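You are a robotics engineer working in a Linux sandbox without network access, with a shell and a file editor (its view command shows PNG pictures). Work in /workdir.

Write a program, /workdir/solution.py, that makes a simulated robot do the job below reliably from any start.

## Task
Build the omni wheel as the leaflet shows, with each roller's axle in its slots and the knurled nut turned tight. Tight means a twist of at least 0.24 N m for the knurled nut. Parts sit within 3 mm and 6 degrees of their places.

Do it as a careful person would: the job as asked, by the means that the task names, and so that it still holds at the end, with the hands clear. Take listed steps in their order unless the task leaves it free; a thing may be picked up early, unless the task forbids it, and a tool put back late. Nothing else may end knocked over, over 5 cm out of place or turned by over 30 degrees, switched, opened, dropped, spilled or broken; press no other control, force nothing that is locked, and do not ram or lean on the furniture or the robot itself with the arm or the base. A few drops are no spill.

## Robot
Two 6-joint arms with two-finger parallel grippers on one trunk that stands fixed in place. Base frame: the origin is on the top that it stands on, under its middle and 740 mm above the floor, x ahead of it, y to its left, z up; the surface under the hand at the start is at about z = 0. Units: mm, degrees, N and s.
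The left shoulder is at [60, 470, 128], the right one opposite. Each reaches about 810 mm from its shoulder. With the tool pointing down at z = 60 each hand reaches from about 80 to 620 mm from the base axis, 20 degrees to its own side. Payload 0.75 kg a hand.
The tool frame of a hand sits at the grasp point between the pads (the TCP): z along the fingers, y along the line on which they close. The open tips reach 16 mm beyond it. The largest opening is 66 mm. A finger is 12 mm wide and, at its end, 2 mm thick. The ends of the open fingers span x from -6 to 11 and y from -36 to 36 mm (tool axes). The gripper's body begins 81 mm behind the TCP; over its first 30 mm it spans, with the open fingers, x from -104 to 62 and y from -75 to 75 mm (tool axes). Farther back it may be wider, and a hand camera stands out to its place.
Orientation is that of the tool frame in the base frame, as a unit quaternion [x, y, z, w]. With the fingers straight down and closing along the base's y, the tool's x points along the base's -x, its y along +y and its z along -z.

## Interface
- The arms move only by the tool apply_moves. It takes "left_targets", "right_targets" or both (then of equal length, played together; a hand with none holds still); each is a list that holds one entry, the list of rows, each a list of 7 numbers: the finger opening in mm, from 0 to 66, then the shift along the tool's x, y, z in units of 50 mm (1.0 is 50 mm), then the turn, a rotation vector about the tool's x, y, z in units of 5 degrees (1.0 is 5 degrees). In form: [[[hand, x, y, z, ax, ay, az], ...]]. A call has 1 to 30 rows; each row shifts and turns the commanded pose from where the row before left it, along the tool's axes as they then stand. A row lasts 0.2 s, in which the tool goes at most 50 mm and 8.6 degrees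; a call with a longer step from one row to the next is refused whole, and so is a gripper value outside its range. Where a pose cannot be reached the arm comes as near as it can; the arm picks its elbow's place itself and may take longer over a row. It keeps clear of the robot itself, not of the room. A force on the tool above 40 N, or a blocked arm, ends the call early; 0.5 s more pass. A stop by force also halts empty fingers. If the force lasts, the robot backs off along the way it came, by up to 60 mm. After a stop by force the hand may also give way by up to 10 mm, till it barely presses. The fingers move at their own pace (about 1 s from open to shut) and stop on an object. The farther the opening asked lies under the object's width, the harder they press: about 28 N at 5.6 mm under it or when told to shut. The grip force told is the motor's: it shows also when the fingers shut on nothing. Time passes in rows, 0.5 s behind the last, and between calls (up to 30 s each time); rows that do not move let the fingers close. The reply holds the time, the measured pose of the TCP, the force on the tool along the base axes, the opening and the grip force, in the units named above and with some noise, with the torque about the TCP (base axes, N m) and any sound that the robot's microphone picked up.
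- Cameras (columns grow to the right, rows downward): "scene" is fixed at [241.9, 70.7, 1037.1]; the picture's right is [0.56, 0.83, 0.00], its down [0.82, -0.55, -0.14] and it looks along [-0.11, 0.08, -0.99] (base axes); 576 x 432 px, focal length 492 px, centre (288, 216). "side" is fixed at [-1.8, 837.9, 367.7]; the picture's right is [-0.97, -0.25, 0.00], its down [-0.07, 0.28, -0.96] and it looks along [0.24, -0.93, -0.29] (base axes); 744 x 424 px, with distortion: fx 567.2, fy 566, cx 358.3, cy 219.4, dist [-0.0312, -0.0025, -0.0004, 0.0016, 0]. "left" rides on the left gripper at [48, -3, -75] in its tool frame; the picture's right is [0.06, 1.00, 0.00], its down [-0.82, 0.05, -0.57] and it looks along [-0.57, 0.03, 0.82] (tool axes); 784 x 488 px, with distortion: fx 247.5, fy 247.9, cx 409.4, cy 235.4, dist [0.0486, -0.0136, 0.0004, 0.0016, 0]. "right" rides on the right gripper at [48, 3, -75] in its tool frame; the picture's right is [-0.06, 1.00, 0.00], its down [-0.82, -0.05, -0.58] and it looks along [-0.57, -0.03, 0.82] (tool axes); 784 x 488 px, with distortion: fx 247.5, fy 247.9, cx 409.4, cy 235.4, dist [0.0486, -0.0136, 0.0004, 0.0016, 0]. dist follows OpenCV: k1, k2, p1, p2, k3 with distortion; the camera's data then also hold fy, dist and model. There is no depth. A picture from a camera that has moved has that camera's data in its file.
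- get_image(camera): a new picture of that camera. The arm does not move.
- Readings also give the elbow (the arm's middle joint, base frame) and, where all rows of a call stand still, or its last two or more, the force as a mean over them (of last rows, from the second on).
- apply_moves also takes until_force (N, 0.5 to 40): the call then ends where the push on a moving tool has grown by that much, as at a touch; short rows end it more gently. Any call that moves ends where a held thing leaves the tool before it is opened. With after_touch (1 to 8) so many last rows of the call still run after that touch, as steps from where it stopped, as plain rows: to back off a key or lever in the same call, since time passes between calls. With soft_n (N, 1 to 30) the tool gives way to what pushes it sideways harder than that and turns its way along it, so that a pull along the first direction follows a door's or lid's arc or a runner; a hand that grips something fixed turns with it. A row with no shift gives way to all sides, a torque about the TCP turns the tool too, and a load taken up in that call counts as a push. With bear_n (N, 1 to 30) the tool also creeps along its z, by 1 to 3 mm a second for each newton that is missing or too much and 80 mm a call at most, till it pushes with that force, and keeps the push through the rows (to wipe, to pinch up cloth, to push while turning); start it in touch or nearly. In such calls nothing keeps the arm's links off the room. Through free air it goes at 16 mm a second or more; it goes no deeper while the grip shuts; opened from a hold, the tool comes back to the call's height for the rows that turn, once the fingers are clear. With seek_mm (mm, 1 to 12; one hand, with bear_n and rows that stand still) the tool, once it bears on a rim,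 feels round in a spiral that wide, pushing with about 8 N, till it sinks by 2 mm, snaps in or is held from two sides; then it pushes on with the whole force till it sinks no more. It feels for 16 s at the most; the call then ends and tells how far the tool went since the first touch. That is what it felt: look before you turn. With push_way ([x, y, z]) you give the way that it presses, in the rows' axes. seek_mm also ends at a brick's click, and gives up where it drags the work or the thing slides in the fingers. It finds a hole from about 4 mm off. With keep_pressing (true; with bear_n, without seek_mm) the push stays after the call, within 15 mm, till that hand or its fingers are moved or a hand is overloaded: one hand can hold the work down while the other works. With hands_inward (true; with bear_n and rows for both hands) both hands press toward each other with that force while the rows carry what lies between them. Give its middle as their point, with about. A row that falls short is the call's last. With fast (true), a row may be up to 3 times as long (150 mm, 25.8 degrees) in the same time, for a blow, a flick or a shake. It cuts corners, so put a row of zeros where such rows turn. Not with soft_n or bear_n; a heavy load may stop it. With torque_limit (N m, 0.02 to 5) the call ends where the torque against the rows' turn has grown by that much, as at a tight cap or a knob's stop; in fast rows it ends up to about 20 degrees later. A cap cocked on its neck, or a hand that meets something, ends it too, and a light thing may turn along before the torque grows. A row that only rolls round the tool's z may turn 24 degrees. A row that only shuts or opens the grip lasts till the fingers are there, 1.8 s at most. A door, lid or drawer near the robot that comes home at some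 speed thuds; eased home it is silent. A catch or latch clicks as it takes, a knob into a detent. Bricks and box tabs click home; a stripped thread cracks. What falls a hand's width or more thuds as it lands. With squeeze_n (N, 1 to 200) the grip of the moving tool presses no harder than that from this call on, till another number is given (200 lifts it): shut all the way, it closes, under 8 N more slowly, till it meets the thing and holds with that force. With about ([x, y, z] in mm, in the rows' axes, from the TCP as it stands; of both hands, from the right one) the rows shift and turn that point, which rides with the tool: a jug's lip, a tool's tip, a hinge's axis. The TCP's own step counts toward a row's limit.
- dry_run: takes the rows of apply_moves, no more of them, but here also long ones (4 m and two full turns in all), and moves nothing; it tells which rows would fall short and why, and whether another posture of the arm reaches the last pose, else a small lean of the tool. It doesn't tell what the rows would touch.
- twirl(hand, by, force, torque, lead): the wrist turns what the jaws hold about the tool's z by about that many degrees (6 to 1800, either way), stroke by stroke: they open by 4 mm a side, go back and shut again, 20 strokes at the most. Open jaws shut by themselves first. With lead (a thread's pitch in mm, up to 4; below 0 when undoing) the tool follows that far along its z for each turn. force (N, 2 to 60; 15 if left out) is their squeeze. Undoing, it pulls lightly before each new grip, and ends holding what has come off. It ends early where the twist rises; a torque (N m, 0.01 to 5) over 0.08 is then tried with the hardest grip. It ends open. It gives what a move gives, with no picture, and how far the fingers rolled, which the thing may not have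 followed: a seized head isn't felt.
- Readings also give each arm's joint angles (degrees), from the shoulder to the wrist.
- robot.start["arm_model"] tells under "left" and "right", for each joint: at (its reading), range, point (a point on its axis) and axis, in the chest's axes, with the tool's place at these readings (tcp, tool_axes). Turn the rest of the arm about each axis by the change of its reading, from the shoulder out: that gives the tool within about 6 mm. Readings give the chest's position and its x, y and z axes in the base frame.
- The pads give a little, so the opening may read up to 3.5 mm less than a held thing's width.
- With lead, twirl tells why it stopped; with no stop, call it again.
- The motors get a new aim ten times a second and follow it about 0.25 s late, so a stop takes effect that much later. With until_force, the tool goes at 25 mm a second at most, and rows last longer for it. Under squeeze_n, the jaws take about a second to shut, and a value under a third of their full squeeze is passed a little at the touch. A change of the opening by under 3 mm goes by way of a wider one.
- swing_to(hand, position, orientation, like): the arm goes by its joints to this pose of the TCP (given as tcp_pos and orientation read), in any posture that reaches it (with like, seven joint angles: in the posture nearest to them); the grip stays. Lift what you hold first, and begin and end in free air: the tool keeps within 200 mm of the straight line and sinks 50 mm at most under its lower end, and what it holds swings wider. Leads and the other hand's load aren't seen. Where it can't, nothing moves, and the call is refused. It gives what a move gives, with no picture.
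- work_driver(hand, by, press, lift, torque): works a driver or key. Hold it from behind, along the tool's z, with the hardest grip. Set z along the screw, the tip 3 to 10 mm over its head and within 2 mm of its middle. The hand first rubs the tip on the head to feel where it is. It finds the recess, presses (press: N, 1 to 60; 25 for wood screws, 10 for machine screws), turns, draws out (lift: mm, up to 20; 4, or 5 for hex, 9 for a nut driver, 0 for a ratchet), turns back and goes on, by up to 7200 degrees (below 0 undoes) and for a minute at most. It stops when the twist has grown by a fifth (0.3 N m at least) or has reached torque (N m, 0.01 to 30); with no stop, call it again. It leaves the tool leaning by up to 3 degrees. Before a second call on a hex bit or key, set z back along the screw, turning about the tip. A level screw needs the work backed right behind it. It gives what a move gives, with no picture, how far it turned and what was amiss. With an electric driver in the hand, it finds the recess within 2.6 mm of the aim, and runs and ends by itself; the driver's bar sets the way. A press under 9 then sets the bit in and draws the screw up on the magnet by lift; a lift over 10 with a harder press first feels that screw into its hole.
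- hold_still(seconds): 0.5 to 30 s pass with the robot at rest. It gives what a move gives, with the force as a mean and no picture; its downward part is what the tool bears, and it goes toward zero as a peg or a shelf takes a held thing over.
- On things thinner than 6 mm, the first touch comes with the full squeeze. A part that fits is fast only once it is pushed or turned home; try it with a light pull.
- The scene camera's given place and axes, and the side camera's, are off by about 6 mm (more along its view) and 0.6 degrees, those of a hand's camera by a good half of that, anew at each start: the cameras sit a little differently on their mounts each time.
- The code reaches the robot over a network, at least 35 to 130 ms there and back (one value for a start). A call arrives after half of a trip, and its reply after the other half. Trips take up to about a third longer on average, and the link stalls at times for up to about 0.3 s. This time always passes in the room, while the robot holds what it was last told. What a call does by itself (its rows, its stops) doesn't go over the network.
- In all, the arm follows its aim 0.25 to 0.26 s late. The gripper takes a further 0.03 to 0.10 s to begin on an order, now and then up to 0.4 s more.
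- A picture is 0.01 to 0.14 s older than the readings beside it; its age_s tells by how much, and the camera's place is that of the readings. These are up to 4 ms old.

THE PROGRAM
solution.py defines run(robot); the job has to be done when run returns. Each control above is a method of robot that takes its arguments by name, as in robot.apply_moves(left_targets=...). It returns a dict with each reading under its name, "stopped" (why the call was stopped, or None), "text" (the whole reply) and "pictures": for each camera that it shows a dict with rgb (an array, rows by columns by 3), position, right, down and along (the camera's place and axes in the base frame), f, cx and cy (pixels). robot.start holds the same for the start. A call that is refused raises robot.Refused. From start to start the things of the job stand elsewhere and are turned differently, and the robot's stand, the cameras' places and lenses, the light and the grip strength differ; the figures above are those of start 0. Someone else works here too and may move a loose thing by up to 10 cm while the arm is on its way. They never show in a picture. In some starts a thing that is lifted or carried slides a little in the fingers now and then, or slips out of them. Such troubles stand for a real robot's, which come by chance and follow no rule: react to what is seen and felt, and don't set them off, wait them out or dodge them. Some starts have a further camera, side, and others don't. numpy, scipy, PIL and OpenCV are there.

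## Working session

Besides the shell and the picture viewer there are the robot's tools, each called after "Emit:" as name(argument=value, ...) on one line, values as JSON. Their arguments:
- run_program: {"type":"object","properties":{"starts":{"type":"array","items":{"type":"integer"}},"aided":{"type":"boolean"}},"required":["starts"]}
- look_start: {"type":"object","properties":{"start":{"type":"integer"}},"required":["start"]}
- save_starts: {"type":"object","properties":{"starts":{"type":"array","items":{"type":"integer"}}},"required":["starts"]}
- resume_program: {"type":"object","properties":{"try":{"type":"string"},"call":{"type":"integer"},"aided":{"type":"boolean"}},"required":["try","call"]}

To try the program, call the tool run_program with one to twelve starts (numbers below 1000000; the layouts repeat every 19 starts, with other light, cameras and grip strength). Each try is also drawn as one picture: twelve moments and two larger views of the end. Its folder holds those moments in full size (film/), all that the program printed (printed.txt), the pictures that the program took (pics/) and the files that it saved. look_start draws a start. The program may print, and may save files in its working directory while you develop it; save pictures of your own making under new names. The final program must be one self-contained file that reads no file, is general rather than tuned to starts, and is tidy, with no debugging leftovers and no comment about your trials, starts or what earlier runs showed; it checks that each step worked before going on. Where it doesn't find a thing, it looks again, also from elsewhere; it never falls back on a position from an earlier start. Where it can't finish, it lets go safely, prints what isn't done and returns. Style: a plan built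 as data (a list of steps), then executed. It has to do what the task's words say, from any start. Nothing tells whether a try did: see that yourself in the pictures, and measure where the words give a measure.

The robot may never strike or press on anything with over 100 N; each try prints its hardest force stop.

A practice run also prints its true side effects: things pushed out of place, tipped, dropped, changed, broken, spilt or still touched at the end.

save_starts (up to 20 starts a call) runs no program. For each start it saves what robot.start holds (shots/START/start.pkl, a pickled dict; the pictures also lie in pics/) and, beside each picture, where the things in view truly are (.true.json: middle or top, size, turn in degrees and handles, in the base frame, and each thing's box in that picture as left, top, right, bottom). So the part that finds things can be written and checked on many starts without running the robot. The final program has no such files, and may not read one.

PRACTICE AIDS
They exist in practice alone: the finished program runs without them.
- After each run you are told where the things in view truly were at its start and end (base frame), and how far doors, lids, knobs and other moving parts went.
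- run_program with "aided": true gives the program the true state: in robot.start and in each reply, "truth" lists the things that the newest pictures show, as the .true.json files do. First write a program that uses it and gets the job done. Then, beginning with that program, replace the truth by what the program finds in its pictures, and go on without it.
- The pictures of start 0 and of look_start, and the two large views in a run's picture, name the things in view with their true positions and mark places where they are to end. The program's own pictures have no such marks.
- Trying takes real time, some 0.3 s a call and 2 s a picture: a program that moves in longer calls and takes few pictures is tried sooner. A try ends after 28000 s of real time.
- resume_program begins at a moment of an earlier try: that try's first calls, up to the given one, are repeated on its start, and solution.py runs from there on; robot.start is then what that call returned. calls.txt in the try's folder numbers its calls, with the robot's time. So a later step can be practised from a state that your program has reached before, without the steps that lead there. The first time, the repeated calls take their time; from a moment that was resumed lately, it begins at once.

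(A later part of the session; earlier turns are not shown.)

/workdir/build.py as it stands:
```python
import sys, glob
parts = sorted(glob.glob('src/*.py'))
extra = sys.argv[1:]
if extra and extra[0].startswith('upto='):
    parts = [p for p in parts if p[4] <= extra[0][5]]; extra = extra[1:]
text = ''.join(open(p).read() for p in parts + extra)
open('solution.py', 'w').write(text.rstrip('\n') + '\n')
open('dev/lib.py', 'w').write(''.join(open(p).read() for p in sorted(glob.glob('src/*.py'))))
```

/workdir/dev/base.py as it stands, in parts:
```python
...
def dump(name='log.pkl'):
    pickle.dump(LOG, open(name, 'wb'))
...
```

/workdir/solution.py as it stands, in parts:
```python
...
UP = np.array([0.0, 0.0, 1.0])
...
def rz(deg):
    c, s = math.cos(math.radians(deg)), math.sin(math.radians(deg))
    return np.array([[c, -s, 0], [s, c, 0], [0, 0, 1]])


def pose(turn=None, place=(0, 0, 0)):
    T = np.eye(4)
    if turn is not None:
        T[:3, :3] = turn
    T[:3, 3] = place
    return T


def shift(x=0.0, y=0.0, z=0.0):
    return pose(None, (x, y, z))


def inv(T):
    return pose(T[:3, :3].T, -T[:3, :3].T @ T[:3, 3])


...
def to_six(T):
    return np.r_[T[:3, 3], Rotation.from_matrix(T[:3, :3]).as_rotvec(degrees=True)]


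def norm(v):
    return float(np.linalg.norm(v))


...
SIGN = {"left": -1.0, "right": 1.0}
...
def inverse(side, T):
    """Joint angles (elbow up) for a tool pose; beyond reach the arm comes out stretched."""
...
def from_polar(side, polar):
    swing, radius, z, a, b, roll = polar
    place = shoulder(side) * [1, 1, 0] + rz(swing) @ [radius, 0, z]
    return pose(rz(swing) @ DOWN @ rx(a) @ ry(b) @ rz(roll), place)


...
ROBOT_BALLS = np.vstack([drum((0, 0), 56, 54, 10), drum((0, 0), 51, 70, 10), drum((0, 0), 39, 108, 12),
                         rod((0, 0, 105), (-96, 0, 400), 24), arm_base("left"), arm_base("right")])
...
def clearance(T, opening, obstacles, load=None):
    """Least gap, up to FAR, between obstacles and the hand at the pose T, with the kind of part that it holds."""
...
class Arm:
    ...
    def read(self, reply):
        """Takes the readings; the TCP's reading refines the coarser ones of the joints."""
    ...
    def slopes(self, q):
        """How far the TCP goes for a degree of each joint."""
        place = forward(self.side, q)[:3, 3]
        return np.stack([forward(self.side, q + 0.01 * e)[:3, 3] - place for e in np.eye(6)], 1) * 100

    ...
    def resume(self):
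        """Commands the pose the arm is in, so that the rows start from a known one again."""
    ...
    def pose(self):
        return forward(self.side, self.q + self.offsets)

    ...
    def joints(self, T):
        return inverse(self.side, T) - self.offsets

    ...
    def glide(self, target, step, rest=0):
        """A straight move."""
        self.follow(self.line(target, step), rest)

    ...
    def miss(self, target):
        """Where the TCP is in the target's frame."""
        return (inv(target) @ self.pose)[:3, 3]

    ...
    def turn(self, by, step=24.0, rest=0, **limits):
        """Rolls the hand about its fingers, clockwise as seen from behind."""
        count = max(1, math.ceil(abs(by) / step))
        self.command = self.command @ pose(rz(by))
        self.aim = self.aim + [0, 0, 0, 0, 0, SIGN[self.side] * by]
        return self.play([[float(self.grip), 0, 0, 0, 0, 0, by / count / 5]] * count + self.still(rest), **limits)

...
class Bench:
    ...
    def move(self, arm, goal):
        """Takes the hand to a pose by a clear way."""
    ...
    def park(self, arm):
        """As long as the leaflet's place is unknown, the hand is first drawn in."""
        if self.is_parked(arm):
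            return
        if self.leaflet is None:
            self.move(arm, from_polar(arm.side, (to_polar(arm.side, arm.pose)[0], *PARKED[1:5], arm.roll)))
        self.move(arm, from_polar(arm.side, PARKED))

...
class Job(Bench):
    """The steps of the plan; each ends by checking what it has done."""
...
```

```bash
cd /workdir && cat dev/t_common.py | head -70; grep -A9 "fit blue" runs/024_start0/trace.txt | grep -E "nudge|set_grip 33" | cut -c1-100 | head -90
```

```text
import pickle
np.set_printoptions(precision=2, suppress=True, linewidth=170)
LOG = []
def park(A): A.glide(pose(rz(SIGN[A.side]*20) @ DOWN, (280, -SIGN[A.side]*400, 230)))
def see_hub(A, shape, near, reach=60):
    pic = A.look()
    g, score = match_hub(pic, shape.colour, 14 if shape.colour == 'blue' else 8, near, reach)
    return fit_shape(pic, shape, g, (15, 15, 15, 6, 6, 6), (14, 10, 7, 4, 3, 2))
def ok(A, T):
    q = A.joints(T); return (q > JOINT_LOW).all() and (q < JOINT_HIGH).all()
def calibrate(A, c):
    s = SIGN[A.side]
    A.glide(pose(rz(s*40) @ DOWN, (220, -s*140, 170)))
    print('mount', A.calibrate_mount(), to_six(A.mount))
    rad = np.array([c[0], c[1], 0]) - shoulder(A.side) * [1, 1, 0]; az = math.degrees(math.atan2(rad[1], rad[0]))
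    views = []
    for yaw, h, dx, dy in ((-90, 140, 0, -90), (-90, 140, 0, 40), (0, 150, 0, 90), (0, 150, 0, -90), (90, 140, 0, 0), (0, 80, 0, 0)):
        T = pose(rz(az + yaw) @ DOWN, (c[0], c[1], h)) @ shift(dx, dy, 0)
        if not ok(A, T): continue
        A.glide(T); A.play(A.still())
        f = see_hub(A, with_rollers(LOWER_HUB, range(6)), c)
        if f.good(60, .6): views.append((A.q.copy(), inv(A.pose) @ f.pose))
        if views: w = A.calibrate_joints(views)
        print(f.count, round(f.share, 2), round(w, 1), A.offsets)
    return flat(forward(A.side, views[-1][0] + A.offsets) @ views[-1][1])
def see_roller(A, near):
    pic = A.look()
    best = None
    for yaw in range(0, 180, 30):
        g = pose(rz(yaw), (near[0], near[1], ROLLER_RADIUS))
        g = best_guess(pic, ROLLER, g, [shift(x, y) @ g for x in range(-20, 21, 2) for y in range(-20, 21, 2)])
        f = fit_shape(pic, ROLLER, g, (10, 10, 4, .01, 2, 30), (10, 7, 4, 3, 2))
        if best is None or f.count > best.count: best = f
    return best
def sync(A):
    T = A.told
    A.read(A.robot.swing_to(hand=A.side, position=T[:3, 3].tolist(), orientation=Rotation.from_matrix(T[:3, :3]).as_quat().tolist()))
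    A.command = T; A.aim = inverse(A.side, T)
def snap(A, tag, extra=None, cam=None):
    cam = cam or A.side
    r = A.robot.get_image(camera=cam)
    LOG.append((tag, cam, r['pictures'][cam], A.pose, A.mount, A.opening, extra, r.get('truth')))
    pickle.dump(LOG, open('log.pkl', 'wb'))
    return {t['name']: (t['centre'], t['yaw'], t['tilt']) for t in r.get('truth', []) if t['name'] in ('lower hub', 'upper hub', 'knurled nut')}
def turned(A, T, period):
    return min((T @ pose(rz(a)) for a in range(0, 360, period)), key=lambda t: abs(A.joints(t)[5]))
def news(A):
    return [l for l in A.reply['text'].split('\n') if not l.startswith(('left_', 'right_', 'chest', 't:', 'left joints', 'right joints'))], A.reply['stopped']
 45   103       nudge z44.5 miss [-0.1  0.7 -0.2] F[ 0.3 -1.4  3.9]
 46   105       nudge z32.5 miss [-0.2  0.7  0.7] F[ 0.4 -1.4  3.9]
 47   106       nudge z24.5 miss [-0.8 -0.1 -0.3] F[ 1.2 -1.9  4.4]
 48   108       nudge z19.5 miss [-0.1 -0.2 -0.5] F[ 0.5 -2.3  3.6]
 57   119     nudge z41.1 miss [ 2.  -0.3  0.4] F[ 0.1 -2.5  4.4]
 58   120     nudge z35.1 miss [0.6 2.3 2.5] F[-1.3  6.2  1.9]
 59   121     nudge z35.1 miss [-1.1  2.   2.7] F[-0.9  3.4  1.4]
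 60   122     nudge z35.1 miss [-0.   1.   2.6] F[-1.3  6.1 -0.1]
 61   123     nudge z29.1 miss [ 0.4 -1.7 -3.3] F[-1.4  2.6  1.9]
 62   125     nudge z24.1 miss [-0.9 -3.2 -4.8] F[ 1.2 -2.1  4.2]
 63   126     nudge z20.6 miss [-0.6 -1.9 -4.6] F[ 0.4 -1.1  9.9]
 64   128     nudge z20.6 miss [-0.4 -0.4  0.4] F[-0.7  4.9 11.7]
 65   129     set_grip 33.0 -> 33.0
 72   140       nudge z44.5 miss [-1.2  1.1  0.5] F[-0.7 -0.5  4.4]
 73   141       nudge z44.5 miss [0.1 0.2 1.5] F[-1.3 -2.5  3.5]
 85   160     nudge z41.2 miss [ 1.6 -0.4  1.6] F[-0.4  2.9  3.1]
 86   161     nudge z35.2 miss [-0.6 -1.8 -1. ] F[-0.6  0.7  2.9]
 87   162     nudge z35.2 miss [-1.  -1.  -0.6] F[-0.4 -1.9  2.7]
 88   162     nudge z35.2 miss [-0.4  0.1  2.1] F[-1.1  2.7  0.7]
 89   163     nudge z29.2 miss [ 0.1  0.3 -1.8] F[ 0.8 -0.3  2.7]
 90   165     nudge z24.2 miss [-0.2  0.8  0.9] F[ 0.1 -2.6  3.6]
 91   166     nudge z20.7 miss [0.8 0.8 0.2] F[-1.8  5.3  1.6]
 92   168     set_grip 33.0 -> 33.0
 99   179       nudge z44.5 miss [-0.4  0.4  1.1] F[0.  0.6 5.4]
100   181       nudge z32.5 miss [-1.1 -0.3 -1. ] F[-1.3 -0.9  5.1]
111   197     nudge z41.3 miss [0.5 0.  0.3] F[ 0.7 -1.7  2.5]
112   198     nudge z35.3 miss [ 0.9 -0.2  0.5] F[-0.6  1.9  2.9]
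113   199     nudge z35.3 miss [ 1.6 -0.   1.2] F[-0.2  1.9  2. ]
114   200     nudge z35.3 miss [ 1.4 -0.3  1.7] F[-0.6  8.4  0.3]
115   201     nudge z29.3 miss [ 0.8 -0.2 -0.9] F[-0.6  5.   2.5]
116   202     nudge z24.3 miss [-1.9  1.7 -2.5] F[ 1.1 -1.9  2.7]
117   204     nudge z20.8 miss [-0.7  0.2  0. ] F[0.3 2.8 5. ]
118   205     set_grip 33.0 -> 33.0
139   240     nudge z41.3 miss [-1.9 -1.9  0.8] F[ 1.  -3.1  2.7]
140   241     nudge z35.3 miss [ 0.2 -0.8  0.1] F[-0.7  2.7  1.7]
141   242     nudge z35.3 miss [ 0.6 -0.7  0.6] F[-0.8  2.9  1.7]
142   243     nudge z35.3 miss [ 1.1 -1.2  2.8] F[-5.8 13.5  0.2]
143   244     nudge z29.3 miss [ 0.7 -0.8  0.6] F[-5.4 14.  -0.2]
144   245     nudge z24.3 miss [-0.6  1.4 -3. ] F[-0.1  1.3  2.6]
145   246     nudge z20.8 miss [-1.2  2.1 -4. ] F[ 1.7 -8.1 14.6]
146   247     nudge z20.8 miss [-0.1  0.2  0. ] F[ 2.3 -6.6  9.8]
147   249     set_grip 33.0 -> 33.0
155   266       nudge z44.5 miss [0.1 0.4 0.5] F[1.1 0.  3.5]
156   267       nudge z32.5 miss [0.1 1.4 1. ] F[-1.8  1.1  3.2]
167   285     nudge z40.1 miss [2.1 1.5 0.9] F[-0.7  1.   2.2]
168   286     nudge z34.1 miss [2.3 1.6 1.7] F[-1.5 13.1  0.7]
169   287     nudge z34.1 miss [-0.5  0.3  2.1] F[-1.6  6.1  0.3]
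170   288     nudge z34.1 miss [-1.1  0.1  2.1] F[ 0.  -1.2  1. ]
171   289     nudge z28.1 miss [-1.7  0.2 -3.7] F[ 1.3 -0.6  3.2]
172   291     nudge z23.1 miss [-3.6 -0.5 -7.6] F[ 0.   1.3 11.2]
173   293     nudge z19.6 miss [-1.9 -0.4 -5.8] F[ 1.4 -2.5 16. ]
174   294     nudge z19.6 miss [-1.8 -0.4 -5.7] F[-0.9  8.3 15.3]
191   335       nudge z49.3 miss [2.5 0.5 1.1] F[ 1.2 -2.1 -3.4]
192   336       nudge z49.3 miss [ 0.2 -0.3  0.7] F[ 1.7 -4.1 -3.2]
193   338       nudge z37.3 miss [ -4.1  -1.8 -11.4] F[ 0.6 -9.8  0.7]
194   340       nudge z29.3 miss [ -3.   -2.2 -11.2] F[-0.8  3.3  2.3]
195   342       nudge z24.3 miss [-1.1  0.5 -0.5] F[-0.9  1.3  3.3]
225   392     nudge z40.4 miss [ 0.9 -0.  -0.8] F[  2.4 -11.5  -0.8]
226   393     nudge z34.4 miss [-0.3 -1.2 -5.9] F[ 0.9 -7.   1.4]
227   394     nudge z34.4 miss [-0.7 -1.5 -5.1] F[ 0.1 -0.2  0.7]
228   396     nudge z34.4 miss [ 1.1 -0.1 -3.2] F[-1.1  3.9  2. ]
229   397     nudge z28.4 miss [ 0.6  1.  -0.6] F[-1.4  5.6  1.1]
230   398     nudge z23.4 miss [-0.6  0.6  0.1] F[0.  3.  2.7]
231   399     nudge z19.9 miss [-1.5 -0.4 -0.2] F[-0.2 -1.8  7.4]
232   400     nudge z19.9 miss [-1.6 -0.4  0.2] F[ -0.1 -11.1  11.2]
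233   402     set_grip 33.0 -> 33.0
242   422       nudge z44.5 miss [ 0.  -2.   1.3] F[ 0.  -2.4  2.7]
243   423       nudge z44.5 miss [-0.8 -0.5  2.2] F[-0.4 -1.   1.5]
244   425       nudge z32.5 miss [-0.7  1.4 -3.2] F[0.6 1.5 4.1]
245   426       nudge z24.5 miss [ 0.   0.4 -0.6] F[0.4 0.1 3.5]
246   428       nudge z19.5 miss [ 1.2 -0.5  1.6] F[-0.5  0.1  3.9]
247   428       nudge z19.5 miss [ 1.1 -0.4  2. ] F[-1.6 -2.2  1.4]
256   440     nudge z39.5 miss [ 0.6 -1.6  0.8] F[0.4 1.2 3.9]
257   441     nudge z33.5 miss [ 0.6 -0.8 -0.7] F[ 0.3 -1.   3.3]
258   442     nudge z33.5 miss [0.5 0.5 0.2] F[0.  1.9 3.9]
259   443     nudge z33.5 miss [-0.4  0.1  1.2] F[0.6 2.1 3.5]
260   444     nudge z27.5 miss [-0.2 -0.1 -0.6] F[-0.3 -0.2  3. ]
261   445     nudge z22.5 miss [-0.7  0.9 -1.8] F[0.2 0.7 3.3]
262   446     nudge z19.0 miss [-0.7  0.  -0.3] F[-0.4 -0.9  5.8]
263   447     set_grip 33.0 -> 33.0
285   482     nudge z81.6 miss [-0.9  0.5 -2. ] F[2.1 8.  0.2]
286   483     nudge z81.6 miss [ 0.3 -0.5 -0.3] F[2.1 6.1 0. ]
287   484     nudge z81.6 miss [ 0.4 -0.8 -0.3] F[ 0.4  1.6 -2.6]
288   485     nudge z81.6 miss [ 0.4 -0.8 -0.3] F[-0.5 -1.6 -2.3]
289   486     nudge z77.6 miss [ 0.3 -0.2 -4.2] F[-1.4  0.7  0.5]
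290   487     nudge z74.6 miss [ 0.3  1.4 -5.3] F[-0.5 -5.3 -0.2]
291   489     nudge z70.6 miss [ 0.2  1.2 -1.5] F[0.1 0.9 3.4]
```

```bash
cd /workdir && cat dev/t_tol.py dev/t_land.py; cat runs/024_start0/calls.txt | sed -n 165,176p | cut -c1-250; ls runs/024_start0 | head -20
```

```text
import pickle
def run(robot):
    LOG = []
    L, R = Arm(robot, 'left'), Arm(robot, 'right')
    def park(A): A.glide(pose(DOWN, (230, -SIGN[A.side]*330, 220)), 40)
    park(R)
    A = L
    T = pose(rz(-60) @ DOWN, (250, 60, 110))
    for name, step in (('j1', [.025,0,0,0,0,0]), ('j6', [0,0,0,0,0,.1]), ('z', None), ('pitch', 'p')):
      for wig in (0, 2.0):
        qt = A.joints(T)
        if step is None: d = A.joints(shift(z=-.2) @ T) - qt
        elif step == 'p': d = A.joints(T @ pose(ry(.08))) - qt
        else: d = np.array(step)
        A.glide(forward(A.side, qt - d*60), 40)
        a0 = A.aim.copy()
        A.play(A.rows([a0 + d*k*6 for k in range(1, 11)]))
        rec = [(A.aim.copy(), A.q.copy(), A.told)]
        for k in range(14):
            a = A.aim + d
            A.play(A.rows([a + [0,0,0,0,0,wig], a] if wig else [a]))
            rec.append((A.aim.copy(), A.q.copy(), A.told))
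        LOG.append((name, wig, rec))
    pickle.dump(LOG, open('log.pkl', 'wb'))


import pickle
def run(robot):
    LOG = []
    rng = np.random.default_rng(1)
    L, R = Arm(robot, 'left'), Arm(robot, 'right')
    def park(A): A.glide(pose(DOWN, (230, -SIGN[A.side]*330, 220)), 40)
    park(R)
    A = L
    def line(d, step=2.0):
        n = max(1, math.ceil(norm(d)/step))
        loc = A.command[:3, :3].T @ d / n / 50
        A.command = shift(*d) @ A.command
        A.play([[66.0] + loc.tolist() + [0.0]*3]*n)
        A.aim = inverse(A.side, A.command)
    for n in range(36):
        if n % 3 == 0:
            r, a = rng.uniform(330, 560), np.radians(rng.uniform(-72, -55))
            T = pose(rz(rng.uniform(-130, 10)) @ DOWN, (60 + r*np.cos(a), 470 + r*np.sin(a), 90))
            rad = np.array([np.cos(a), np.sin(a), 0]); tan = np.cross(UP, rad)
        slant = [0*tan, .15*tan, .15*tan + .1*rad][n % 3]
        at = lambda h: T[:3, 3] + UP*h + slant*max(h - 3, 0)
        A.glide(pose(T[:3, :3], at(70) + rng.normal(size=3)*[30, 30, 0]), 40)
        A.glide(pose(T[:3, :3], at(40)), 40)
        out = []
        for h in (28, 20, 14, 8, 3, 0):
            d = at(h) - A.told[:3, 3]
            if h == 28: d = at(28) - A.command[:3, 3] + (A.command[:3, 3] - A.told[:3, 3])*[0, 0, 1]
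            line(d)
            e = A.told[:3, 3] - at(h)
            out.append([e @ rad, e @ tan, e[2], *((A.command - A.told)[:3, 3] @ np.array([rad, tan, UP]).T)])
        LOG.append((r, out))
    pickle.dump(LOG, open('log.pkl', 'wb'))
165 283.9 s apply_moves
166 283.9 s get_image
167 285.2 s apply_moves
168 286.4 s apply_moves
169 287.3 s apply_moves
170 288.3 s apply_moves
171 289.3 s apply_moves
172 290.8 s apply_moves
173 292.6 s apply_moves
174 294.0 s apply_moves
175 296.2 s apply_moves
176 298.5 s apply_moves
calls.txt
film
film.png
log.pkl
pics
printed.txt
solution.py
trace.txt
```

```bash
cd /workdir && ls runs | head -40 | tr '\n' ' '; cat dev/an8.py dev/an9.py; python3 dev/an9.py 2>&1 | head -60; cat dev/t_roll.py
```

```text
002_start0 003_start0 004_start0 005_start4 006_start12 006_start13 006_start16 006_start18 006_start4 006_start7 007_start4 007_start7 008_start4 009_start4 009_start7 010_start4 011_start4 012_start4 013_start4 014_start4 015_start14 015_start17 015_start2 015_start4 015_start5 015_start7 016_start4 017_start4 018_start4 019_start4 020_start4 021_start4 022_start4 023_start19 023_start20 023_start21 023_start22 023_start24 023_start25 023_start27 from u import *
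LOG=pickle.load(open(f'runs/008_start4/log.pkl','rb'))
for name,wig,rec in LOG:
    print(name,wig, 'step', to_six(inv(forward('left',rec[0][0]))@forward('left',rec[1][0])))
    for k in range(1,len(rec)):
        print('  dq',rec[k][1]-rec[k-1][1], 'dT',to_six(inv(rec[k-1][2])@rec[k][2])[:3], 'lead', rec[k][0]-rec[k][1])
from u import *
for st in (4,7):
    LOG=pickle.load(open(f'runs/009_start{st}/log.pkl','rb'))
    O=np.array([o for r,o in LOG])
    for v in range(3):
        print(st,v,'rms rad',np.sqrt((O[v::3,:,0]**2).mean(0)),'tan',np.sqrt((O[v::3,:,1]**2).mean(0)),'z',np.sqrt((O[v::3,:,2]**2).mean(0)))
    for n in range(9): print(round(LOG[n][0]),O[n,:,0],O[n,:,1],'lead',O[n,:,3],O[n,:,4],O[n,-1,5])
4 0 rms rad [1.13 0.39 0.6  0.61 0.36 0.28] tan [1.6  0.63 0.49 0.52 0.58 0.58] z [4.64 2.2  1.38 1.17 0.5  0.33]
4 1 rms rad [0.89 0.43 0.41 0.64 0.43 0.53] tan [1.05 0.64 0.69 0.92 0.57 0.61] z [3.37 2.16 1.86 1.76 1.24 1.  ]
4 2 rms rad [1.04 0.84 0.61 0.61 0.64 0.44] tan [1.28 0.54 0.71 0.7  0.59 0.54] z [3.89 1.9  2.01 2.03 1.26 1.33]
448 [ 1.04 -0.56  1.41 -1.33  0.11  0.28] [-0.45 -0.32  0.63  0.68  0.67  0.56] lead [-1.04 -0.48 -1.9  -0.56 -0.68 -0.95] [ 0.45  0.77  0.14 -0.54 -1.21 -1.77] -4.854059473415518
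448 [ 1.34 -0.39  0.22 -0.08 -0.04 -0.31] [ 1.76  0.76 -1.17 -0.19 -0.44 -0.13] lead [-1.34 -0.95 -1.17 -1.08 -1.05 -0.74] [-1.76 -2.52 -1.35 -1.16 -0.72 -0.59] -5.9559265534328745
448 [ 1.88 -1.02 -0.47  1.14 -0.62  0.54] [ 0.55  0.03  0.85  0.57 -0.41 -0.83] lead [-1.88 -0.87 -0.39 -1.53 -0.91 -1.46] [-0.55 -0.58 -1.42 -2.   -1.59 -0.76] -4.1668069099863345
406 [ 0.43  0.14  0.25  0.1   0.2  -0.26] [-1.04 -0.16  0.01  0.33  0.5   0.32] lead [-0.43 -0.57 -0.82 -0.92 -1.12 -0.85] [1.04 1.21 1.2  0.87 0.36 0.04] -5.139496329252623
406 [ 0.28  0.7  -0.59  0.6   0.69 -0.16] [ 0.34  0.11  0.63  0.21 -0.03 -0.09] lead [-0.28 -0.98 -0.38 -0.98 -1.68 -1.51] [-0.34 -0.45 -1.08 -1.29 -1.26 -1.16] -3.63814448171658
406 [ 0.8  -0.59  0.38 -0.47  1.15 -0.5 ] [ 0.49  0.21 -0.4   0.44 -0.43 -0.83] lead [-0.8  -0.21 -0.58 -0.12 -1.27 -0.78] [-0.49 -0.7  -0.3  -0.74 -0.31  0.52] -3.641223679548389
551 [ 0.02 -0.27  0.3   0.06 -0.1  -0.56] [-0.78 -0.5  -0.71  0.47  0.79  0.6 ] lead [-0.02  0.25 -0.05 -0.11 -0.02  0.54] [0.78 1.28 1.99 1.52 0.73 0.13] 4.736268358484665
551 [ 0.29 -0.21 -0.45 -0.03 -0.16  0.18] [-0.52  0.63  0.51  0.35 -0.91 -1.11] lead [-0.29 -0.08  0.38  0.41  0.57  0.39] [ 0.52 -0.11 -0.62 -0.97 -0.07  1.04] 13.995676492947013
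551 [ 0.41 -0.17 -0.15 -0.73 -0.57 -0.  ] [-1.59 -0.16  0.73  1.4   0.38  0.16] lead [-0.41 -0.24 -0.09  0.64  1.21  1.22] [ 1.59  1.75  1.01 -0.38 -0.76 -0.92] 14.132127386798473
7 0 rms rad [5.21 2.21 0.95 0.61 0.84 0.47] tan [15.45  1.61  0.62  0.65  0.48  0.39] z [5.61 6.41 2.34 2.63 3.34 2.4 ]
7 1 rms rad [5.18 2.44 0.76 0.52 0.68 0.9 ] tan [15.48  2.52  0.36  0.97  1.13  0.74] z [7.06 7.57 2.29 2.96 3.3  2.32]
7 2 rms rad [5.48 2.25 0.95 0.41 0.62 0.54] tan [15.52  2.7   0.49  1.2   1.43  0.59] z [7.42 6.44 1.53 2.25 2.19 2.49]
448 [ 1.88 -1.17  0.72  0.19 -0.23  0.13] [0.43 0.21 0.14 0.25 0.17 0.17] lead [-1.88 -0.72 -1.43 -1.62 -1.4  -1.53] [-0.43 -0.64 -0.78 -1.03 -1.21 -1.38] -5.154059473415515
448 [ 1.23  0.31 -0.1   0.3   0.33 -0.86] [ 1.24  1.61  0.13 -0.33 -0.08  0.12] lead [-1.23 -1.53 -1.43 -1.73 -2.06 -1.2 ] [-1.24 -2.85 -2.98 -2.65 -2.57 -2.69] -6.35425264515807
448 [ 2.09 -0.32 -0.45  0.03  0.22  0.6 ] [ 1.38  0.88 -0.01  0.    0.11 -0.03] lead [-2.09 -1.77 -1.31 -1.34 -1.56 -2.16] [-1.38 -2.26 -2.25 -2.25 -2.36 -2.33] -5.070596869129972
406 [ 2.15 -0.14 -0.04  0.32 -0.64 -0.2 ] [0.25 0.71 0.3  0.31 0.08 0.04] lead [-2.15 -2.01 -1.97 -2.29 -1.65 -1.45] [-0.25 -0.96 -1.26 -1.58 -1.66 -1.7 ] -6.62860584984287
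406 [ 1.61  0.26 -0.46  0.58 -0.35  0.21] [ 1.17  1.31 -0.51 -0.01 -0.21 -0.44] lead [-1.61 -1.87 -1.4  -1.98 -1.63 -1.84] [-1.17 -2.48 -1.98 -1.97 -1.75 -1.32] -6.638144481716651
406 [ 1.92  0.66  0.07 -0.16  0.07 -0.2 ] [ 0.97  1.68  0.25 -0.21 -0.47 -0.54] lead [-1.92 -2.57 -2.64 -2.48 -2.56 -2.35] [-0.97 -2.65 -2.9  -2.69 -2.22 -1.68] -6.339597874901429
551 [ 2.14 -0.4  -0.49 -0.41  0.37 -0.36] [0.06 0.28 0.33 0.05 0.4  0.14] lead [-2.14 -1.74 -1.26 -0.84 -1.21 -0.85] [-0.06 -0.34 -0.66 -0.72 -1.12 -1.26] 12.536268358484534
551 [ 6.03  0.05 -0.37  0.65 -0.7  -0.7 ] [-18.24  -2.3   -0.93   0.53   1.15   1.15] lead [-6.03 -6.07 -5.7  -6.36 -5.66 -4.96] [18.24 20.54 21.47 20.94 19.79 18.65] 60.89567649294672
551 [ 6.73 -0.28 -1.    0.85 -0.53 -0.46] [-19.3   -1.14   0.07   0.93   1.63   0.77] lead [-6.73 -6.45 -5.45 -6.3  -5.77 -5.31] [19.3  20.44 20.37 19.43 17.81 17.03] 60.832127386798504
def run(robot):
    th = {}
    for t in robot.start['truth']: th.setdefault(t['name'], []).append(t)
    L, R = Arm(robot, 'left'), Arm(robot, 'right')
    park(L); park(R)
    A = L
    hub = calibrate(A, th['lower hub'][0]['centre'])
    print('hub', hub[:3, 3], heading(hub))
    def snap(tag, extra=None):
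        r = robot.get_image(camera=A.side)
        LOG.append((tag, A.side, r['pictures'][A.side], A.pose, A.mount, A.opening, extra, r.get('truth')))
        pickle.dump(LOG, open('log.pkl', 'wb'))
    def facing(T):
        return min((T, T @ pose(rz(180))), key=lambda t: abs(A.joints(t)[5]))
    for k, t in enumerate(th['roller']):
        c = t['centre']
        A.glide(shift(z=120 - A.pose[2, 3]) @ A.pose)
        T = facing(pose(rz(t['yaw']) @ DOWN, (c[0], c[1], 70)))
        A.glide(shift(z=50) @ T); A.glide(T, 10)
        f = see_roller(A, c)
        print('roller', c, t['yaw'], f.pose[:3, 3], round(heading(f.pose), 1), f.count, round(f.share, 2))
        G = facing(flat(f.pose, ROLLER_RADIUS) @ pose(DOWN)) @ shift(-3, 0, -7.5)
        A.grip = 40
        A.descend(G, (28, 14, 5, 0))
        print(' at grasp', to_six(inv(G) @ A.pose), A.force)
        A.set_grip(16)
        print(' shut', A.opening, A.reply[A.side + '_grasp_force'], to_six(inv(G) @ A.pose))
        rel = inv(A.pose) @ flat(f.pose, ROLLER_RADIUS)
        A.glide(shift(z=25) @ A.pose, 5)
        A.glide(shift(z=75 - A.pose[2, 3]) @ A.pose)
        snap('held', rel)
        S = hub @ pose(rz(60*k)) @ pose(rz(90), (SLOT_RADIUS, 0, AXLE_HEIGHT))
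        P = facing(S @ pose(DOWN)) @ shift(-3, 0, -7.5)
        A.glide(shift(z=55) @ P); A.descend(P, (40, 28))
        snap('hover', (rel, hub))
        pic = A.look()
        h = fit_shape(pic, LOWER_HUB, hub, (3, 3, 1, .5, .5, 3), (10, 7, 4, 3, 2), pic.black_things())
        print(' hub', to_six(inv(hub) @ h.pose), h.count, round(h.share, 2), h.spread)
        hub = flat(h.pose)
        S = hub @ pose(rz(60*k)) @ pose(rz(90), (SLOT_RADIUS, 0, AXLE_HEIGHT))
        P = facing(S @ pose(DOWN)) @ shift(-3, 0, -7.5)
        for height in (21, 15, 9, 4, 0.5):
            A.nudge(shift(z=height) @ P, gain=.7)
            print('  ', height, to_six(inv(P) @ A.pose), A.force)
        snap('in', (rel, hub))
        A.set_grip(31)
        snap('open', (rel, hub))
        A.glide(shift(z=25) @ A.pose, 3)
        print(' up', to_six(inv(P) @ A.pose))
        A.grip = 66
        A.glide(shift(z=35) @ A.pose)
        snap('after', (rel, hub))
    park(A)
    A.glide(pose(DOWN, (700, 300, 230)))
    print(A.reply['stopped'], A.reply['text'][:600])
```

```bash
cd /workdir && cat dev/u.py | head -20; PYTHONPATH=dev python3 dev/an8.py 2>&1 | cut -c1-170 | awk 'NR<=12 || (NR>15 && NR<=27) || (NR>60 && NR<=72) || (NR>75 && NR<=87)'
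```

```text
import sys, pickle, glob, json, time
sys.path.insert(0,'/workdir/dev')
from lib import *
np.set_printoptions(precision=2, suppress=True, linewidth=190)
def draw(pic, items, sc=2, crop=None, gamma=0.8):
    im = (255*(pic.image/255.)**gamma).astype(np.uint8)[..., ::-1].copy()
    im = cv2.resize(im, None, fx=sc, fy=sc, interpolation=cv2.INTER_CUBIC)
    cols=[(0,255,0),(0,0,255),(255,255,0),(255,0,255),(0,255,255)]
    for k,it in enumerate(items):
        shape, T = it[:2]
        p, uv, out = outline(pic, inv(pic.camera)@T, shape)
        for u in uv: cv2.circle(im, tuple(np.round(((u+.5)*sc-.5)).astype(int)), 0 if sc<3 else 1, cols[k%5], -1)
    if crop: im = im[crop[1]*sc:crop[3]*sc, crop[0]*sc:crop[2]*sc]
    return im
def tile(ims, cols):
    h=max(i.shape[0] for i in ims); w=max(i.shape[1] for i in ims)
    ims=[np.pad(i,((0,h-i.shape[0]),(0,w-i.shape[1]),(0,0))) for i in ims]
    while len(ims)%cols: ims.append(ims[0]*0)
    return np.vstack([np.hstack(ims[i:i+cols]) for i in range(0,len(ims),cols)])
def truth(st):
Traceback (most recent call last):
  File "/workdir/dev/an8.py", line 1, in <module>
    from u import *
  File "/workdir/dev/u.py", line 3, in <module>
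    from lib import *
  File "/workdir/dev/lib.py", line 12, in <module>
    import cv2
ModuleNotFoundError: No module named 'cv2'
```

```bash
cd /workdir && python3 dev/an8.py 2>&1 | cut -c1-170 | awk 'NR<=12 || (NR>15 && NR<=27) || (NR>60 && NR<=72) || (NR>75 && NR<=87)'
```

```text
j1 0 step [ 0.02 -0.2  -0.    0.    0.    0.02]
  dq [ 0.02  0.02 -0.06 -0.03  0.02  0.  ] dT [-0.17 -0.1  -0.1 ] lead [ 0.09  0.1   0.11  0.32 -0.37 -0.36]
  dq [ 0.   -0.   -0.01  0.   -0.01  0.  ] dT [-0.09 -0.05 -0.1 ] lead [ 0.11  0.1   0.12  0.32 -0.37 -0.36]
  dq [ 0.09  0.03 -0.03  0.04 -0.04  0.  ] dT [-0.22 -0.82  0.1 ] lead [ 0.05  0.07  0.15  0.28 -0.33 -0.36]
  dq [ 0.02  0.03 -0.04 -0.03  0.03  0.  ] dT [-0.09 -0.05  0.  ] lead [ 0.06  0.04  0.2   0.32 -0.36 -0.36]
  dq [ 0.01  0.02 -0.01  0.    0.03  0.  ] dT [ 0.05 -0.09  0.1 ] lead [ 0.07  0.02  0.21  0.31 -0.38 -0.36]
  dq [ 0.05 -0.   -0.01  0.02 -0.01  0.  ] dT [-0.06 -0.5  -0.1 ] lead [ 0.05  0.02  0.22  0.29 -0.37 -0.36]
  dq [ 0.02  0.01 -0.01 -0.03 -0.01  0.  ] dT [-0.09 -0.05  0.  ] lead [ 0.05  0.01  0.23  0.33 -0.36 -0.36]
  dq [0. 0. 0. 0. 0. 0.] dT [0. 0. 0.] lead [ 0.08  0.01  0.23  0.33 -0.36 -0.36]
  dq [ 0.05  0.   -0.01 -0.08 -0.01  0.  ] dT [-0.04 -0.14 -0.  ] lead [ 0.05  0.01  0.24  0.4  -0.36 -0.36]
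  dq [ 0.22  0.01 -0.01 -0.29 -0.01  0.  ] dT [ 0.   -0.81 -0.  ] lead [-0.15  0.    0.25  0.69 -0.35 -0.36]
  dq [-0.01 -0.    0.    0.19  0.    0.  ] dT [ 0.07 -0.53 -0.01] lead [-0.11  0.01  0.25  0.5  -0.35 -0.36]
j1 2.0 step [ 0.02 -0.2   0.    0.    0.    0.02]
  dq [ 0.03 -0.01 -0.04  0.07  0.05 -0.1 ] dT [ 0.03 -0.44 -0.3 ] lead [-0.05 -1.36  0.19  0.53 -0.37 -0.38]
  dq [ 0.02 -0.04 -0.01  0.01  0.01  0.5 ] dT [ 0.01 -0.22 -0.4 ] lead [-0.05 -1.32  0.2   0.52 -0.39 -0.88]
  dq [ 0.05 -0.02 -0.01  0.02  0.01 -0.6 ] dT [ 0.03 -0.45 -0.2 ] lead [-0.07 -1.3   0.21  0.5  -0.39 -0.28]
  dq [ 0.03 -0.01 -0.04 -0.09  0.08  0.3 ] dT [ 0.08  0.05 -0.3 ] lead [-0.08 -1.28  0.25  0.59 -0.47 -0.58]
  dq [ 0.02  0.02 -0.03 -0.03 -0.08  0.1 ] dT [-0.4  -0.12  0.  ] lead [-0.08 -1.3   0.27  0.62 -0.39 -0.68]
  dq [ 0.04 -0.02 -0.03  0.02 -0.04  0.2 ] dT [-0.24 -0.38 -0.3 ] lead [-0.09 -1.28  0.3   0.6  -0.35 -0.88]
  dq [ 0.07 -0.01 -0.02 -0.11 -0.01  0.2 ] dT [-0.12 -0.19 -0.2 ] lead [-0.13 -1.27  0.32  0.71 -0.34 -1.08]
  dq [ 0.04 -0.03 -0.02 -0.08 -0.   -0.3 ] dT [-0.09 -0.05 -0.3 ] lead [-0.15 -1.25  0.34  0.8  -0.34 -0.78]
  dq [-0.01  0.01 -0.05  0.2   0.06  0.1 ] dT [-0.01 -0.58 -0.2 ] lead [-0.11 -1.25  0.4   0.6  -0.4  -0.88]
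  dq [ 0.1  -0.1   0.09 -0.1  -0.03  0.  ] dT [ 0.34 -0.38 -0.31] lead [-0.19 -1.16  0.3   0.7  -0.37 -0.88]
  dq [ 0.03  0.03 -0.06  0.01  0.21 -0.1 ] dT [ 0.46 -0.19 -0.11] lead [-0.19 -1.19  0.37  0.69 -0.58 -0.78]
z 0 step [-0.   0.   0.2 -0.  -0.  -0. ]
  dq [-0.    0.03  0.02 -0.    0.    0.  ] dT [0.09 0.05 0.3 ] lead [-0.25  0.31  0.54  0.6  -0.34 -0.56]
  dq [0.02 0.01 0.11 0.01 0.   0.  ] dT [ 0.56 -0.15  0.59] lead [-0.27  0.31  0.45  0.59 -0.38 -0.56]
  dq [-0.    0.03  0.02 -0.    0.    0.  ] dT [0.09 0.05 0.3 ] lead [-0.27  0.3   0.46  0.59 -0.41 -0.56]
  dq [-0.01 -0.03  0.08 -0.   -0.05  0.  ] dT [0.18 0.1  0.2 ] lead [-0.26  0.33  0.4   0.59 -0.39 -0.56]
  dq [-0.01  0.04 -0.02 -0.01 -0.03  0.  ] dT [-0.18  0.12  0.2 ] lead [-0.25  0.31  0.44  0.6  -0.4  -0.56]
  dq [-0.    0.02  0.    0.   -0.01  0.  ] dT [ 0.  -0.   0.2] lead [-0.25  0.3   0.46  0.6  -0.42 -0.56]
  dq [-0.    0.02  0.02 -0.    0.    0.  ] dT [0.09 0.05 0.2 ] lead [-0.24  0.29  0.47  0.6  -0.46 -0.56]
  dq [-0.01 -0.    0.06 -0.   -0.03  0.  ] dT [0.18 0.1  0.3 ] lead [-0.23  0.3   0.44  0.61 -0.46 -0.56]
  dq [-0.01 -0.    0.04 -0.   -0.07  0.  ] dT [-0.05  0.09  0.2 ] lead [-0.22  0.31  0.42  0.61 -0.43 -0.56]
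  dq [-0.    0.02  0.02 -0.    0.    0.  ] dT [0.09 0.05 0.2 ] lead [-0.22  0.31  0.43  0.61 -0.47 -0.56]
  dq [-0.    0.04 -0.02 -0.   -0.04  0.  ] dT [-0.22 -0.02  0.2 ] lead [-0.22  0.28  0.47  0.61 -0.47 -0.56]
z 2.0 step [-0.   0.   0.2 -0.  -0.  -0. ]
  dq [ 0.01  0.01  0.05  0.21 -0.02  0.2 ] dT [ 0.24 -0.79  0.29] lead [-0.2  -0.91  0.43  0.49 -0.43 -0.76]
  dq [ 0.01 -0.02 -0.   -0.29  0.01  0.  ] dT [-0.07  0.89 -0.2 ] lead [-0.22 -0.87  0.46  0.78 -0.47 -0.76]
  dq [-0.01 -0.03  0.04  0.3  -0.03 -0.3 ] dT [ 0.2  -0.93 -0.01] lead [-0.21 -0.83  0.44  0.48 -0.48 -0.46]
  dq [-0.03  0.01  0.09  0.09 -0.21  0.2 ] dT [-0.3  -0.06  0.51] lead [-0.18 -0.83  0.37  0.4  -0.3  -0.66]
  dq [ 0.02 -0.02  0.01 -0.09  0.02 -0.1 ] dT [ 0.12  0.19 -0.1 ] lead [-0.19 -0.8   0.38  0.49 -0.35 -0.56]
  dq [ 0.04  0.01 -0.05 -0.08  0.13  0.2 ] dT [ 0.22  0.01 -0.21] lead [-0.23 -0.8   0.46  0.57 -0.52 -0.76]
  dq [-0.01 -0.01  0.01  0.09 -0.09 -0.2 ] dT [-0.21 -0.24  0.  ] lead [-0.22 -0.78  0.47  0.48 -0.47 -0.56]
  dq [ 0.01 -0.01 -0.   -0.09  0.    0.3 ] dT [-0.02  0.22 -0.1 ] lead [-0.23 -0.76  0.49  0.57 -0.51 -0.86]
  dq [-0.04 -0.02  0.05  0.08 -0.13 -0.2 ] dT [-0.22 -0.02  0.11] lead [-0.19 -0.73  0.47  0.49 -0.41 -0.66]
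  dq [ 0.02 -0.    0.01 -0.09  0.01  0.2 ] dT [ 0.04  0.14 -0.  ] lead [-0.22 -0.71  0.48  0.58 -0.45 -0.86]
  dq [ 0.01 -0.01  0.01 -0.04  0.01  0.  ] dT [ 0.09  0.05 -0.  ] lead [-0.23 -0.7   0.5   0.62 -0.5  -0.86]
```

```bash
cd /workdir && cat > dev/t_land2.py <<'EOF'


import pickle
np.set_printoptions(precision=2, suppress=True, linewidth=170)
def run(robot):
    LOG = []
    rng = np.random.default_rng(1)
    job = Job(robot)
    L, R = job.arms
    job.park(L); job.park(R)
    def cart(A, d, step=2.0):
        n = max(1, math.ceil(norm(d) / step))
        start = A.command
        A.play(A.rows([inverse(A.side, shift(*(d * k / n)) @ start) for k in range(1, n + 1)]))
    def cA(A, T, h, st):
        x, y, z = A.miss(T)
        cart(A, T[:3, :3] @ (-0.7 * x, -0.7 * y, max(-(z + h), 0)))
    def plan(A, T, h, gain):
        x, y, z = A.miss(T)
        S = A.slopes(A.q)
        goal = A.joints(shift(*(T[:3, :3] @ (-gain * x, -gain * y, max(-(z + h), 0)))) @ A.pose)
        return goal - A.q
    def cB(A, T, h, st, share=0.8, gain=0.8):
        dq = plan(A, T, h, gain)
        if dq[1] < 0:   # shoulder stays; the elbow and wrist do the radial move
            down = A.joints(shift(z=-1) @ A.pose) - A.q
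            dq = dq - down * dq[1] / down[1]
        lead = A.aim - A.q
        for j, play, tiny in ((0, .18, .025), (2, .3, .03), (4, .2, .05)):
            if abs(dq[j]) > tiny and np.sign(dq[j]) != st[j]:
                lead[j] += np.sign(dq[j]) * 2 * play * share * (1 if st[j] else .5); st[j] = np.sign(dq[j])
        n = max(1, math.ceil(norm(A.slopes(A.q) @ dq) / 2))
        A.play(A.rows([A.q + lead + dq * k / n for k in range(1, n + 1)]))
    def cC(A, T, h, st): cB(A, T, h, st, 0.5, 0.8)
    def cD(A, T, h, st):
        dq = plan(A, T, h, 0.8)
        if dq[1] < 0:
            down = A.joints(shift(z=-1) @ A.pose) - A.q
            dq = dq - down * dq[1] / down[1]
        n = max(1, math.ceil(norm(A.slopes(A.q) @ dq) / 2))
        A.play(A.rows([A.aim + dq * k / n for k in range(1, n + 1)]))
    for A in (L, R):
        s = SIGN[A.side]
        for n in range(24):
            if n % 4 == 0:
                polar = (s * rng.uniform(52, 66), rng.uniform(330, 520), 110, 0, 0, rng.uniform(-120, 120))
            T = from_polar(A.side, polar)
            c = (cA, cB, cC, cD)[n % 4]
            job.move(A, shift(*rng.normal(size=2) * 30, 100) @ T)
            job.move(A, shift(z=55) @ T)
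            q0 = A.q
            A.glide(shift(z=28) @ T, 7)
            st = np.sign(A.q - q0) * (np.abs(A.q - q0) > 0.15)
            T = shift(*rng.normal(size=2) * 0.7) @ T
            out = []
            def rec(h):
                e = rz(-polar[0]) @ (A.pose[:3, 3] - T[:3, 3]) - h * UP
                out.append((h, *e, *(A.aim - A.q)))
                return math.hypot(*e[:2])
            rec(28)
            for h in (22, 17, 14, 10, 7, 3.5, 0.5):
                c(A, T, h, st); e = rec(h)
                for k in range(3 * (h in (14, 7))):
                    if e < 0.6: break
                    c(A, T, h, st); e = rec(h)
            LOG.append((A.side, n % 4, polar, out))
        T = from_polar(A.side, (s * 55, 420, 120, 0, 0, 0))
        for k in range(3):
            job.move(A, shift(z=90) @ T); job.move(A, T)
            print(A.side, 'miss', A.miss(T), 'lead', A.aim - A.q)
            job.move(A, shift(z=90) @ T)
            if k < 2:
                before = A.told; A.resume(); print(' resume sag', (inv(before) @ A.told)[:3, 3], A.reply['text'][:150].replace('\n', '|') if k == 0 else '')
        job.park(A)
    pickle.dump(LOG, open('log.pkl', 'wb'))
    # margins of the robot's own keeping clear
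    A = L
    job.move(A, from_polar('left', (-60, 430, 150, 0, 0, 0)))
    for z in (20, 60):
      for roll in (0, 45, 90, 135, -45, -90):
        for swing, radius in ((-80, 470), (-80, 520)):
            rows, cmd, Ts = [], A.command, []
            goals = [from_polar('left', (-58, radius, 150, 0, 0, roll)), from_polar('left', (-58, radius, z, 0, 0, roll))]
            goals += [from_polar('left', (sw, radius, z, 0, 0, roll)) for sw in np.arange(-72, -92, -0.75)]
            for G in goals:
                v = to_six(inv(cmd) @ G); cmd = G
                rows.append([33.0] + (v[:3] / 50).tolist() + (v[3:] / 5).tolist())
            r = robot.dry_run(left_targets=[rows])
            print(z, roll, radius, [round(clearance(G, 33, ROBOT_BALLS)) for G in goals[2:]])
            print('    ', r['text'][:330].replace('\n', '|'))
    job.park(A)
    # does a torque stop reset the other hand?
    T = from_polar('right', (55, 420, 120, 0, 0, 0))
    for k in range(2):
        job.move(R, shift(z=90) @ T); job.move(R, T); print('right miss', R.miss(T)); job.move(R, shift(z=90) @ T)
        if k == 0: print('stop', L.turn(60, torque_limit=0.02), L.reply['stopped'])
    for by in (30, 30, -30, -30):
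        L.turn(by, 3); print(by, L.twist); 
        for k in range(3): L.turn(np.sign(by) * 3, 1.0, rest=3); print('  ', L.twist)
EOF
python3 build.py dev/t_land2.py && python3 -c "import ast;ast.parse(open('solution.py').read())"; cp solution.py /tmp/exp.py; cp runs/024_start4/solution.py dev/sol024.py
```

```text
(no output)
```

Emit:
run_program(starts=[4,23,42])

```text
start 4: the program crashed; ended at 45 s after 26 calls; force stops 0; side effects: none; picture: runs/025_start4/film.png
truly, at the start (base frame, mm): lower hub middle [323.0, 7.0, 23.0], turned 22.0 degrees; roller middle [93.0, 149.0, 12.0], turned 86.0 degrees; roller middle [336.0, 121.0, 12.0], turned -11.0 degrees; roller middle [191.0, 48.0, 12.0], turned 12.0 degrees; roller middle [345.0, 355.0, 12.0], turned 32.0 degrees; roller middle [203.0, 359.0, 12.0], turned -53.0 degrees; roller middle [424.0, 209.0, 12.0], turned -71.0 degrees; upper hub middle [310.0, -191.0, 10.0], turned -37.0 degrees; knurled nut middle [313.0, -312.0, 8.0], turned 82.0 degrees; roller holder middle [305.0, 230.0, 10.0], turned -90.0 degrees; leaflet middle [587.0, 16.0, 133.0], turned -85.0 degrees; parts bin middle [590.0, 500.0, 63.0], turned -90.0 degrees
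truly, at the end (base frame, mm): lower hub middle [323.0, 7.0, 23.0], turned 22.0 degrees; roller middle [93.0, 149.0, 12.0], turned 86.0 degrees; roller middle [336.0, 121.0, 12.0], turned -11.0 degrees; roller middle [191.0, 48.0, 12.0], turned 12.0 degrees; roller middle [345.0, 355.0, 12.0], turned 32.0 degrees; roller middle [203.0, 359.0, 12.0], turned -53.0 degrees; roller middle [424.0, 209.0, 12.0], turned -71.0 degrees; upper hub middle [310.0, -191.0, 10.0], turned -37.0 degrees; knurled nut middle [313.0, -312.0, 8.0], turned 82.0 degrees; roller holder middle [305.0, 230.0, 10.0], turned -90.0 degrees; leaflet middle [587.0, 16.0, 133.0], turned -85.0 degrees; tape measure middle [640.0, -440.0, 33.0], turned -65.0 degrees
Traceback (most recent call last):
  File "solution.py", line 1831, in run
    job.move(A, shift(*rng.normal(size=2) * 30, 100) @ T)
    ~~~~~~~~^^^^^^^^^^^^^^^^^^^^^^^^^^^^^^^^^^^^^^^^^^^^^
  File "solution.py", line 1162, in move
    legs = route(arm.side, arm.pose, goal, lambda T: clearance(T, arm.grip, obstacles, arm.load))
  File "solution.py", line 693, in route
    raise Setback("there is no clear way for the %s hand" % side)
<run_path>.Setback: there is no clear way for the left hand

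start 23: the program crashed; ended at 45 s after 27 calls; force stops 0; side effects: none; picture: runs/025_start23/film.png
truly, at the start (base frame, mm): lower hub middle [323.0, 8.0, 23.0], turned 22.0 degrees; roller middle [93.0, 150.0, 12.0], turned 86.0 degrees; roller middle [336.0, 121.0, 12.0], turned -11.0 degrees; roller middle [191.0, 48.0, 12.0], turned 12.0 degrees; roller middle [345.0, 355.0, 12.0], turned 32.0 degrees; roller middle [203.0, 359.0, 12.0], turned -53.0 degrees; roller middle [424.0, 210.0, 12.0], turned -71.0 degrees; upper hub middle [311.0, -191.0, 10.0], turned -37.0 degrees; knurled nut middle [313.0, -312.0, 8.0], turned 82.0 degrees; leaflet middle [587.0, 17.0, 133.0], turned -85.0 degrees; roller holder middle [305.0, 230.0, 10.0], turned -90.0 degrees
truly, at the end (base frame, mm): lower hub middle [323.0, 8.0, 23.0], turned 22.0 degrees; roller middle [93.0, 150.0, 12.0], turned 86.0 degrees; roller middle [336.0, 121.0, 12.0], turned -11.0 degrees; roller middle [191.0, 48.0, 12.0], turned 12.0 degrees; roller middle [345.0, 355.0, 12.0], turned 32.0 degrees; roller middle [203.0, 359.0, 12.0], turned -53.0 degrees; roller middle [424.0, 210.0, 12.0], turned -71.0 degrees; upper hub middle [311.0, -191.0, 10.0], turned -37.0 degrees; knurled nut middle [313.0, -312.0, 8.0], turned 82.0 degrees; roller holder middle [305.0, 230.0, 10.0], turned -90.0 degrees; leaflet middle [587.0, 17.0, 133.0], turned -85.0 degrees; tape measure middle [640.0, -440.0, 33.0], turned -65.0 degrees
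Traceback (most recent call last):
  File "solution.py", line 1831, in run
    job.move(A, shift(*rng.normal(size=2) * 30, 100) @ T)
    ~~~~~~~~^^^^^^^^^^^^^^^^^^^^^^^^^^^^^^^^^^^^^^^^^^^^^
  File "solution.py", line 1162, in move
    legs = route(arm.side, arm.pose, goal, lambda T: clearance(T, arm.grip, obstacles, arm.load))
  File "solution.py", line 693, in route
    raise Setback("there is no clear way for the %s hand" % side)
<run_path>.Setback: there is no clear way for the left hand

start 42: the program crashed; ended at 46 s after 27 calls; force stops 0; side effects: none; picture: runs/025_start42/film.png
truly, at the start (base frame, mm): lower hub middle [323.0, 8.0, 23.0], turned 22.0 degrees; roller middle [93.0, 150.0, 12.0], turned 86.0 degrees; roller middle [336.0, 121.0, 12.0], turned -11.0 degrees; roller middle [191.0, 48.0, 12.0], turned 12.0 degrees; roller middle [345.0, 355.0, 12.0], turned 32.0 degrees; roller middle [203.0, 359.0, 12.0], turned -53.0 degrees; roller middle [424.0, 210.0, 12.0], turned -71.0 degrees; upper hub middle [311.0, -191.0, 10.0], turned -37.0 degrees; knurled nut middle [313.0, -312.0, 8.0], turned 82.0 degrees; roller holder middle [305.0, 230.0, 10.0], turned -90.0 degrees; leaflet middle [587.0, 17.0, 133.0], turned -85.0 degrees
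truly, at the end (base frame, mm): lower hub middle [323.0, 8.0, 23.0], turned 22.0 degrees; roller middle [93.0, 150.0, 12.0], turned 86.0 degrees; roller middle [336.0, 121.0, 12.0], turned -11.0 degrees; roller middle [191.0, 48.0, 12.0], turned 12.0 degrees; roller middle [345.0, 355.0, 12.0], turned 32.0 degrees; roller middle [203.0, 359.0, 12.0], turned -53.0 degrees; roller middle [424.0, 210.0, 12.0], turned -71.0 degrees; upper hub middle [311.0, -191.0, 10.0], turned -37.0 degrees; knurled nut middle [313.0, -312.0, 8.0], turned 82.0 degrees; roller holder middle [305.0, 230.0, 10.0], turned -90.0 degrees; leaflet middle [587.0, 17.0, 133.0], turned -85.0 degrees; tape measure middle [640.0, -440.0, 33.0], turned -65.0 degrees
Traceback (most recent call last):
  File "solution.py", line 1831, in run
    job.move(A, shift(*rng.normal(size=2) * 30, 100) @ T)
    ~~~~~~~~^^^^^^^^^^^^^^^^^^^^^^^^^^^^^^^^^^^^^^^^^^^^^
  File "solution.py", line 1162, in move
    legs = route(arm.side, arm.pose, goal, lambda T: clearance(T, arm.grip, obstacles, arm.load))
  File "solution.py", line 693, in route
    raise Setback("there is no clear way for the %s hand" % side)
<run_path>.Setback: there is no clear way for the left hand
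```

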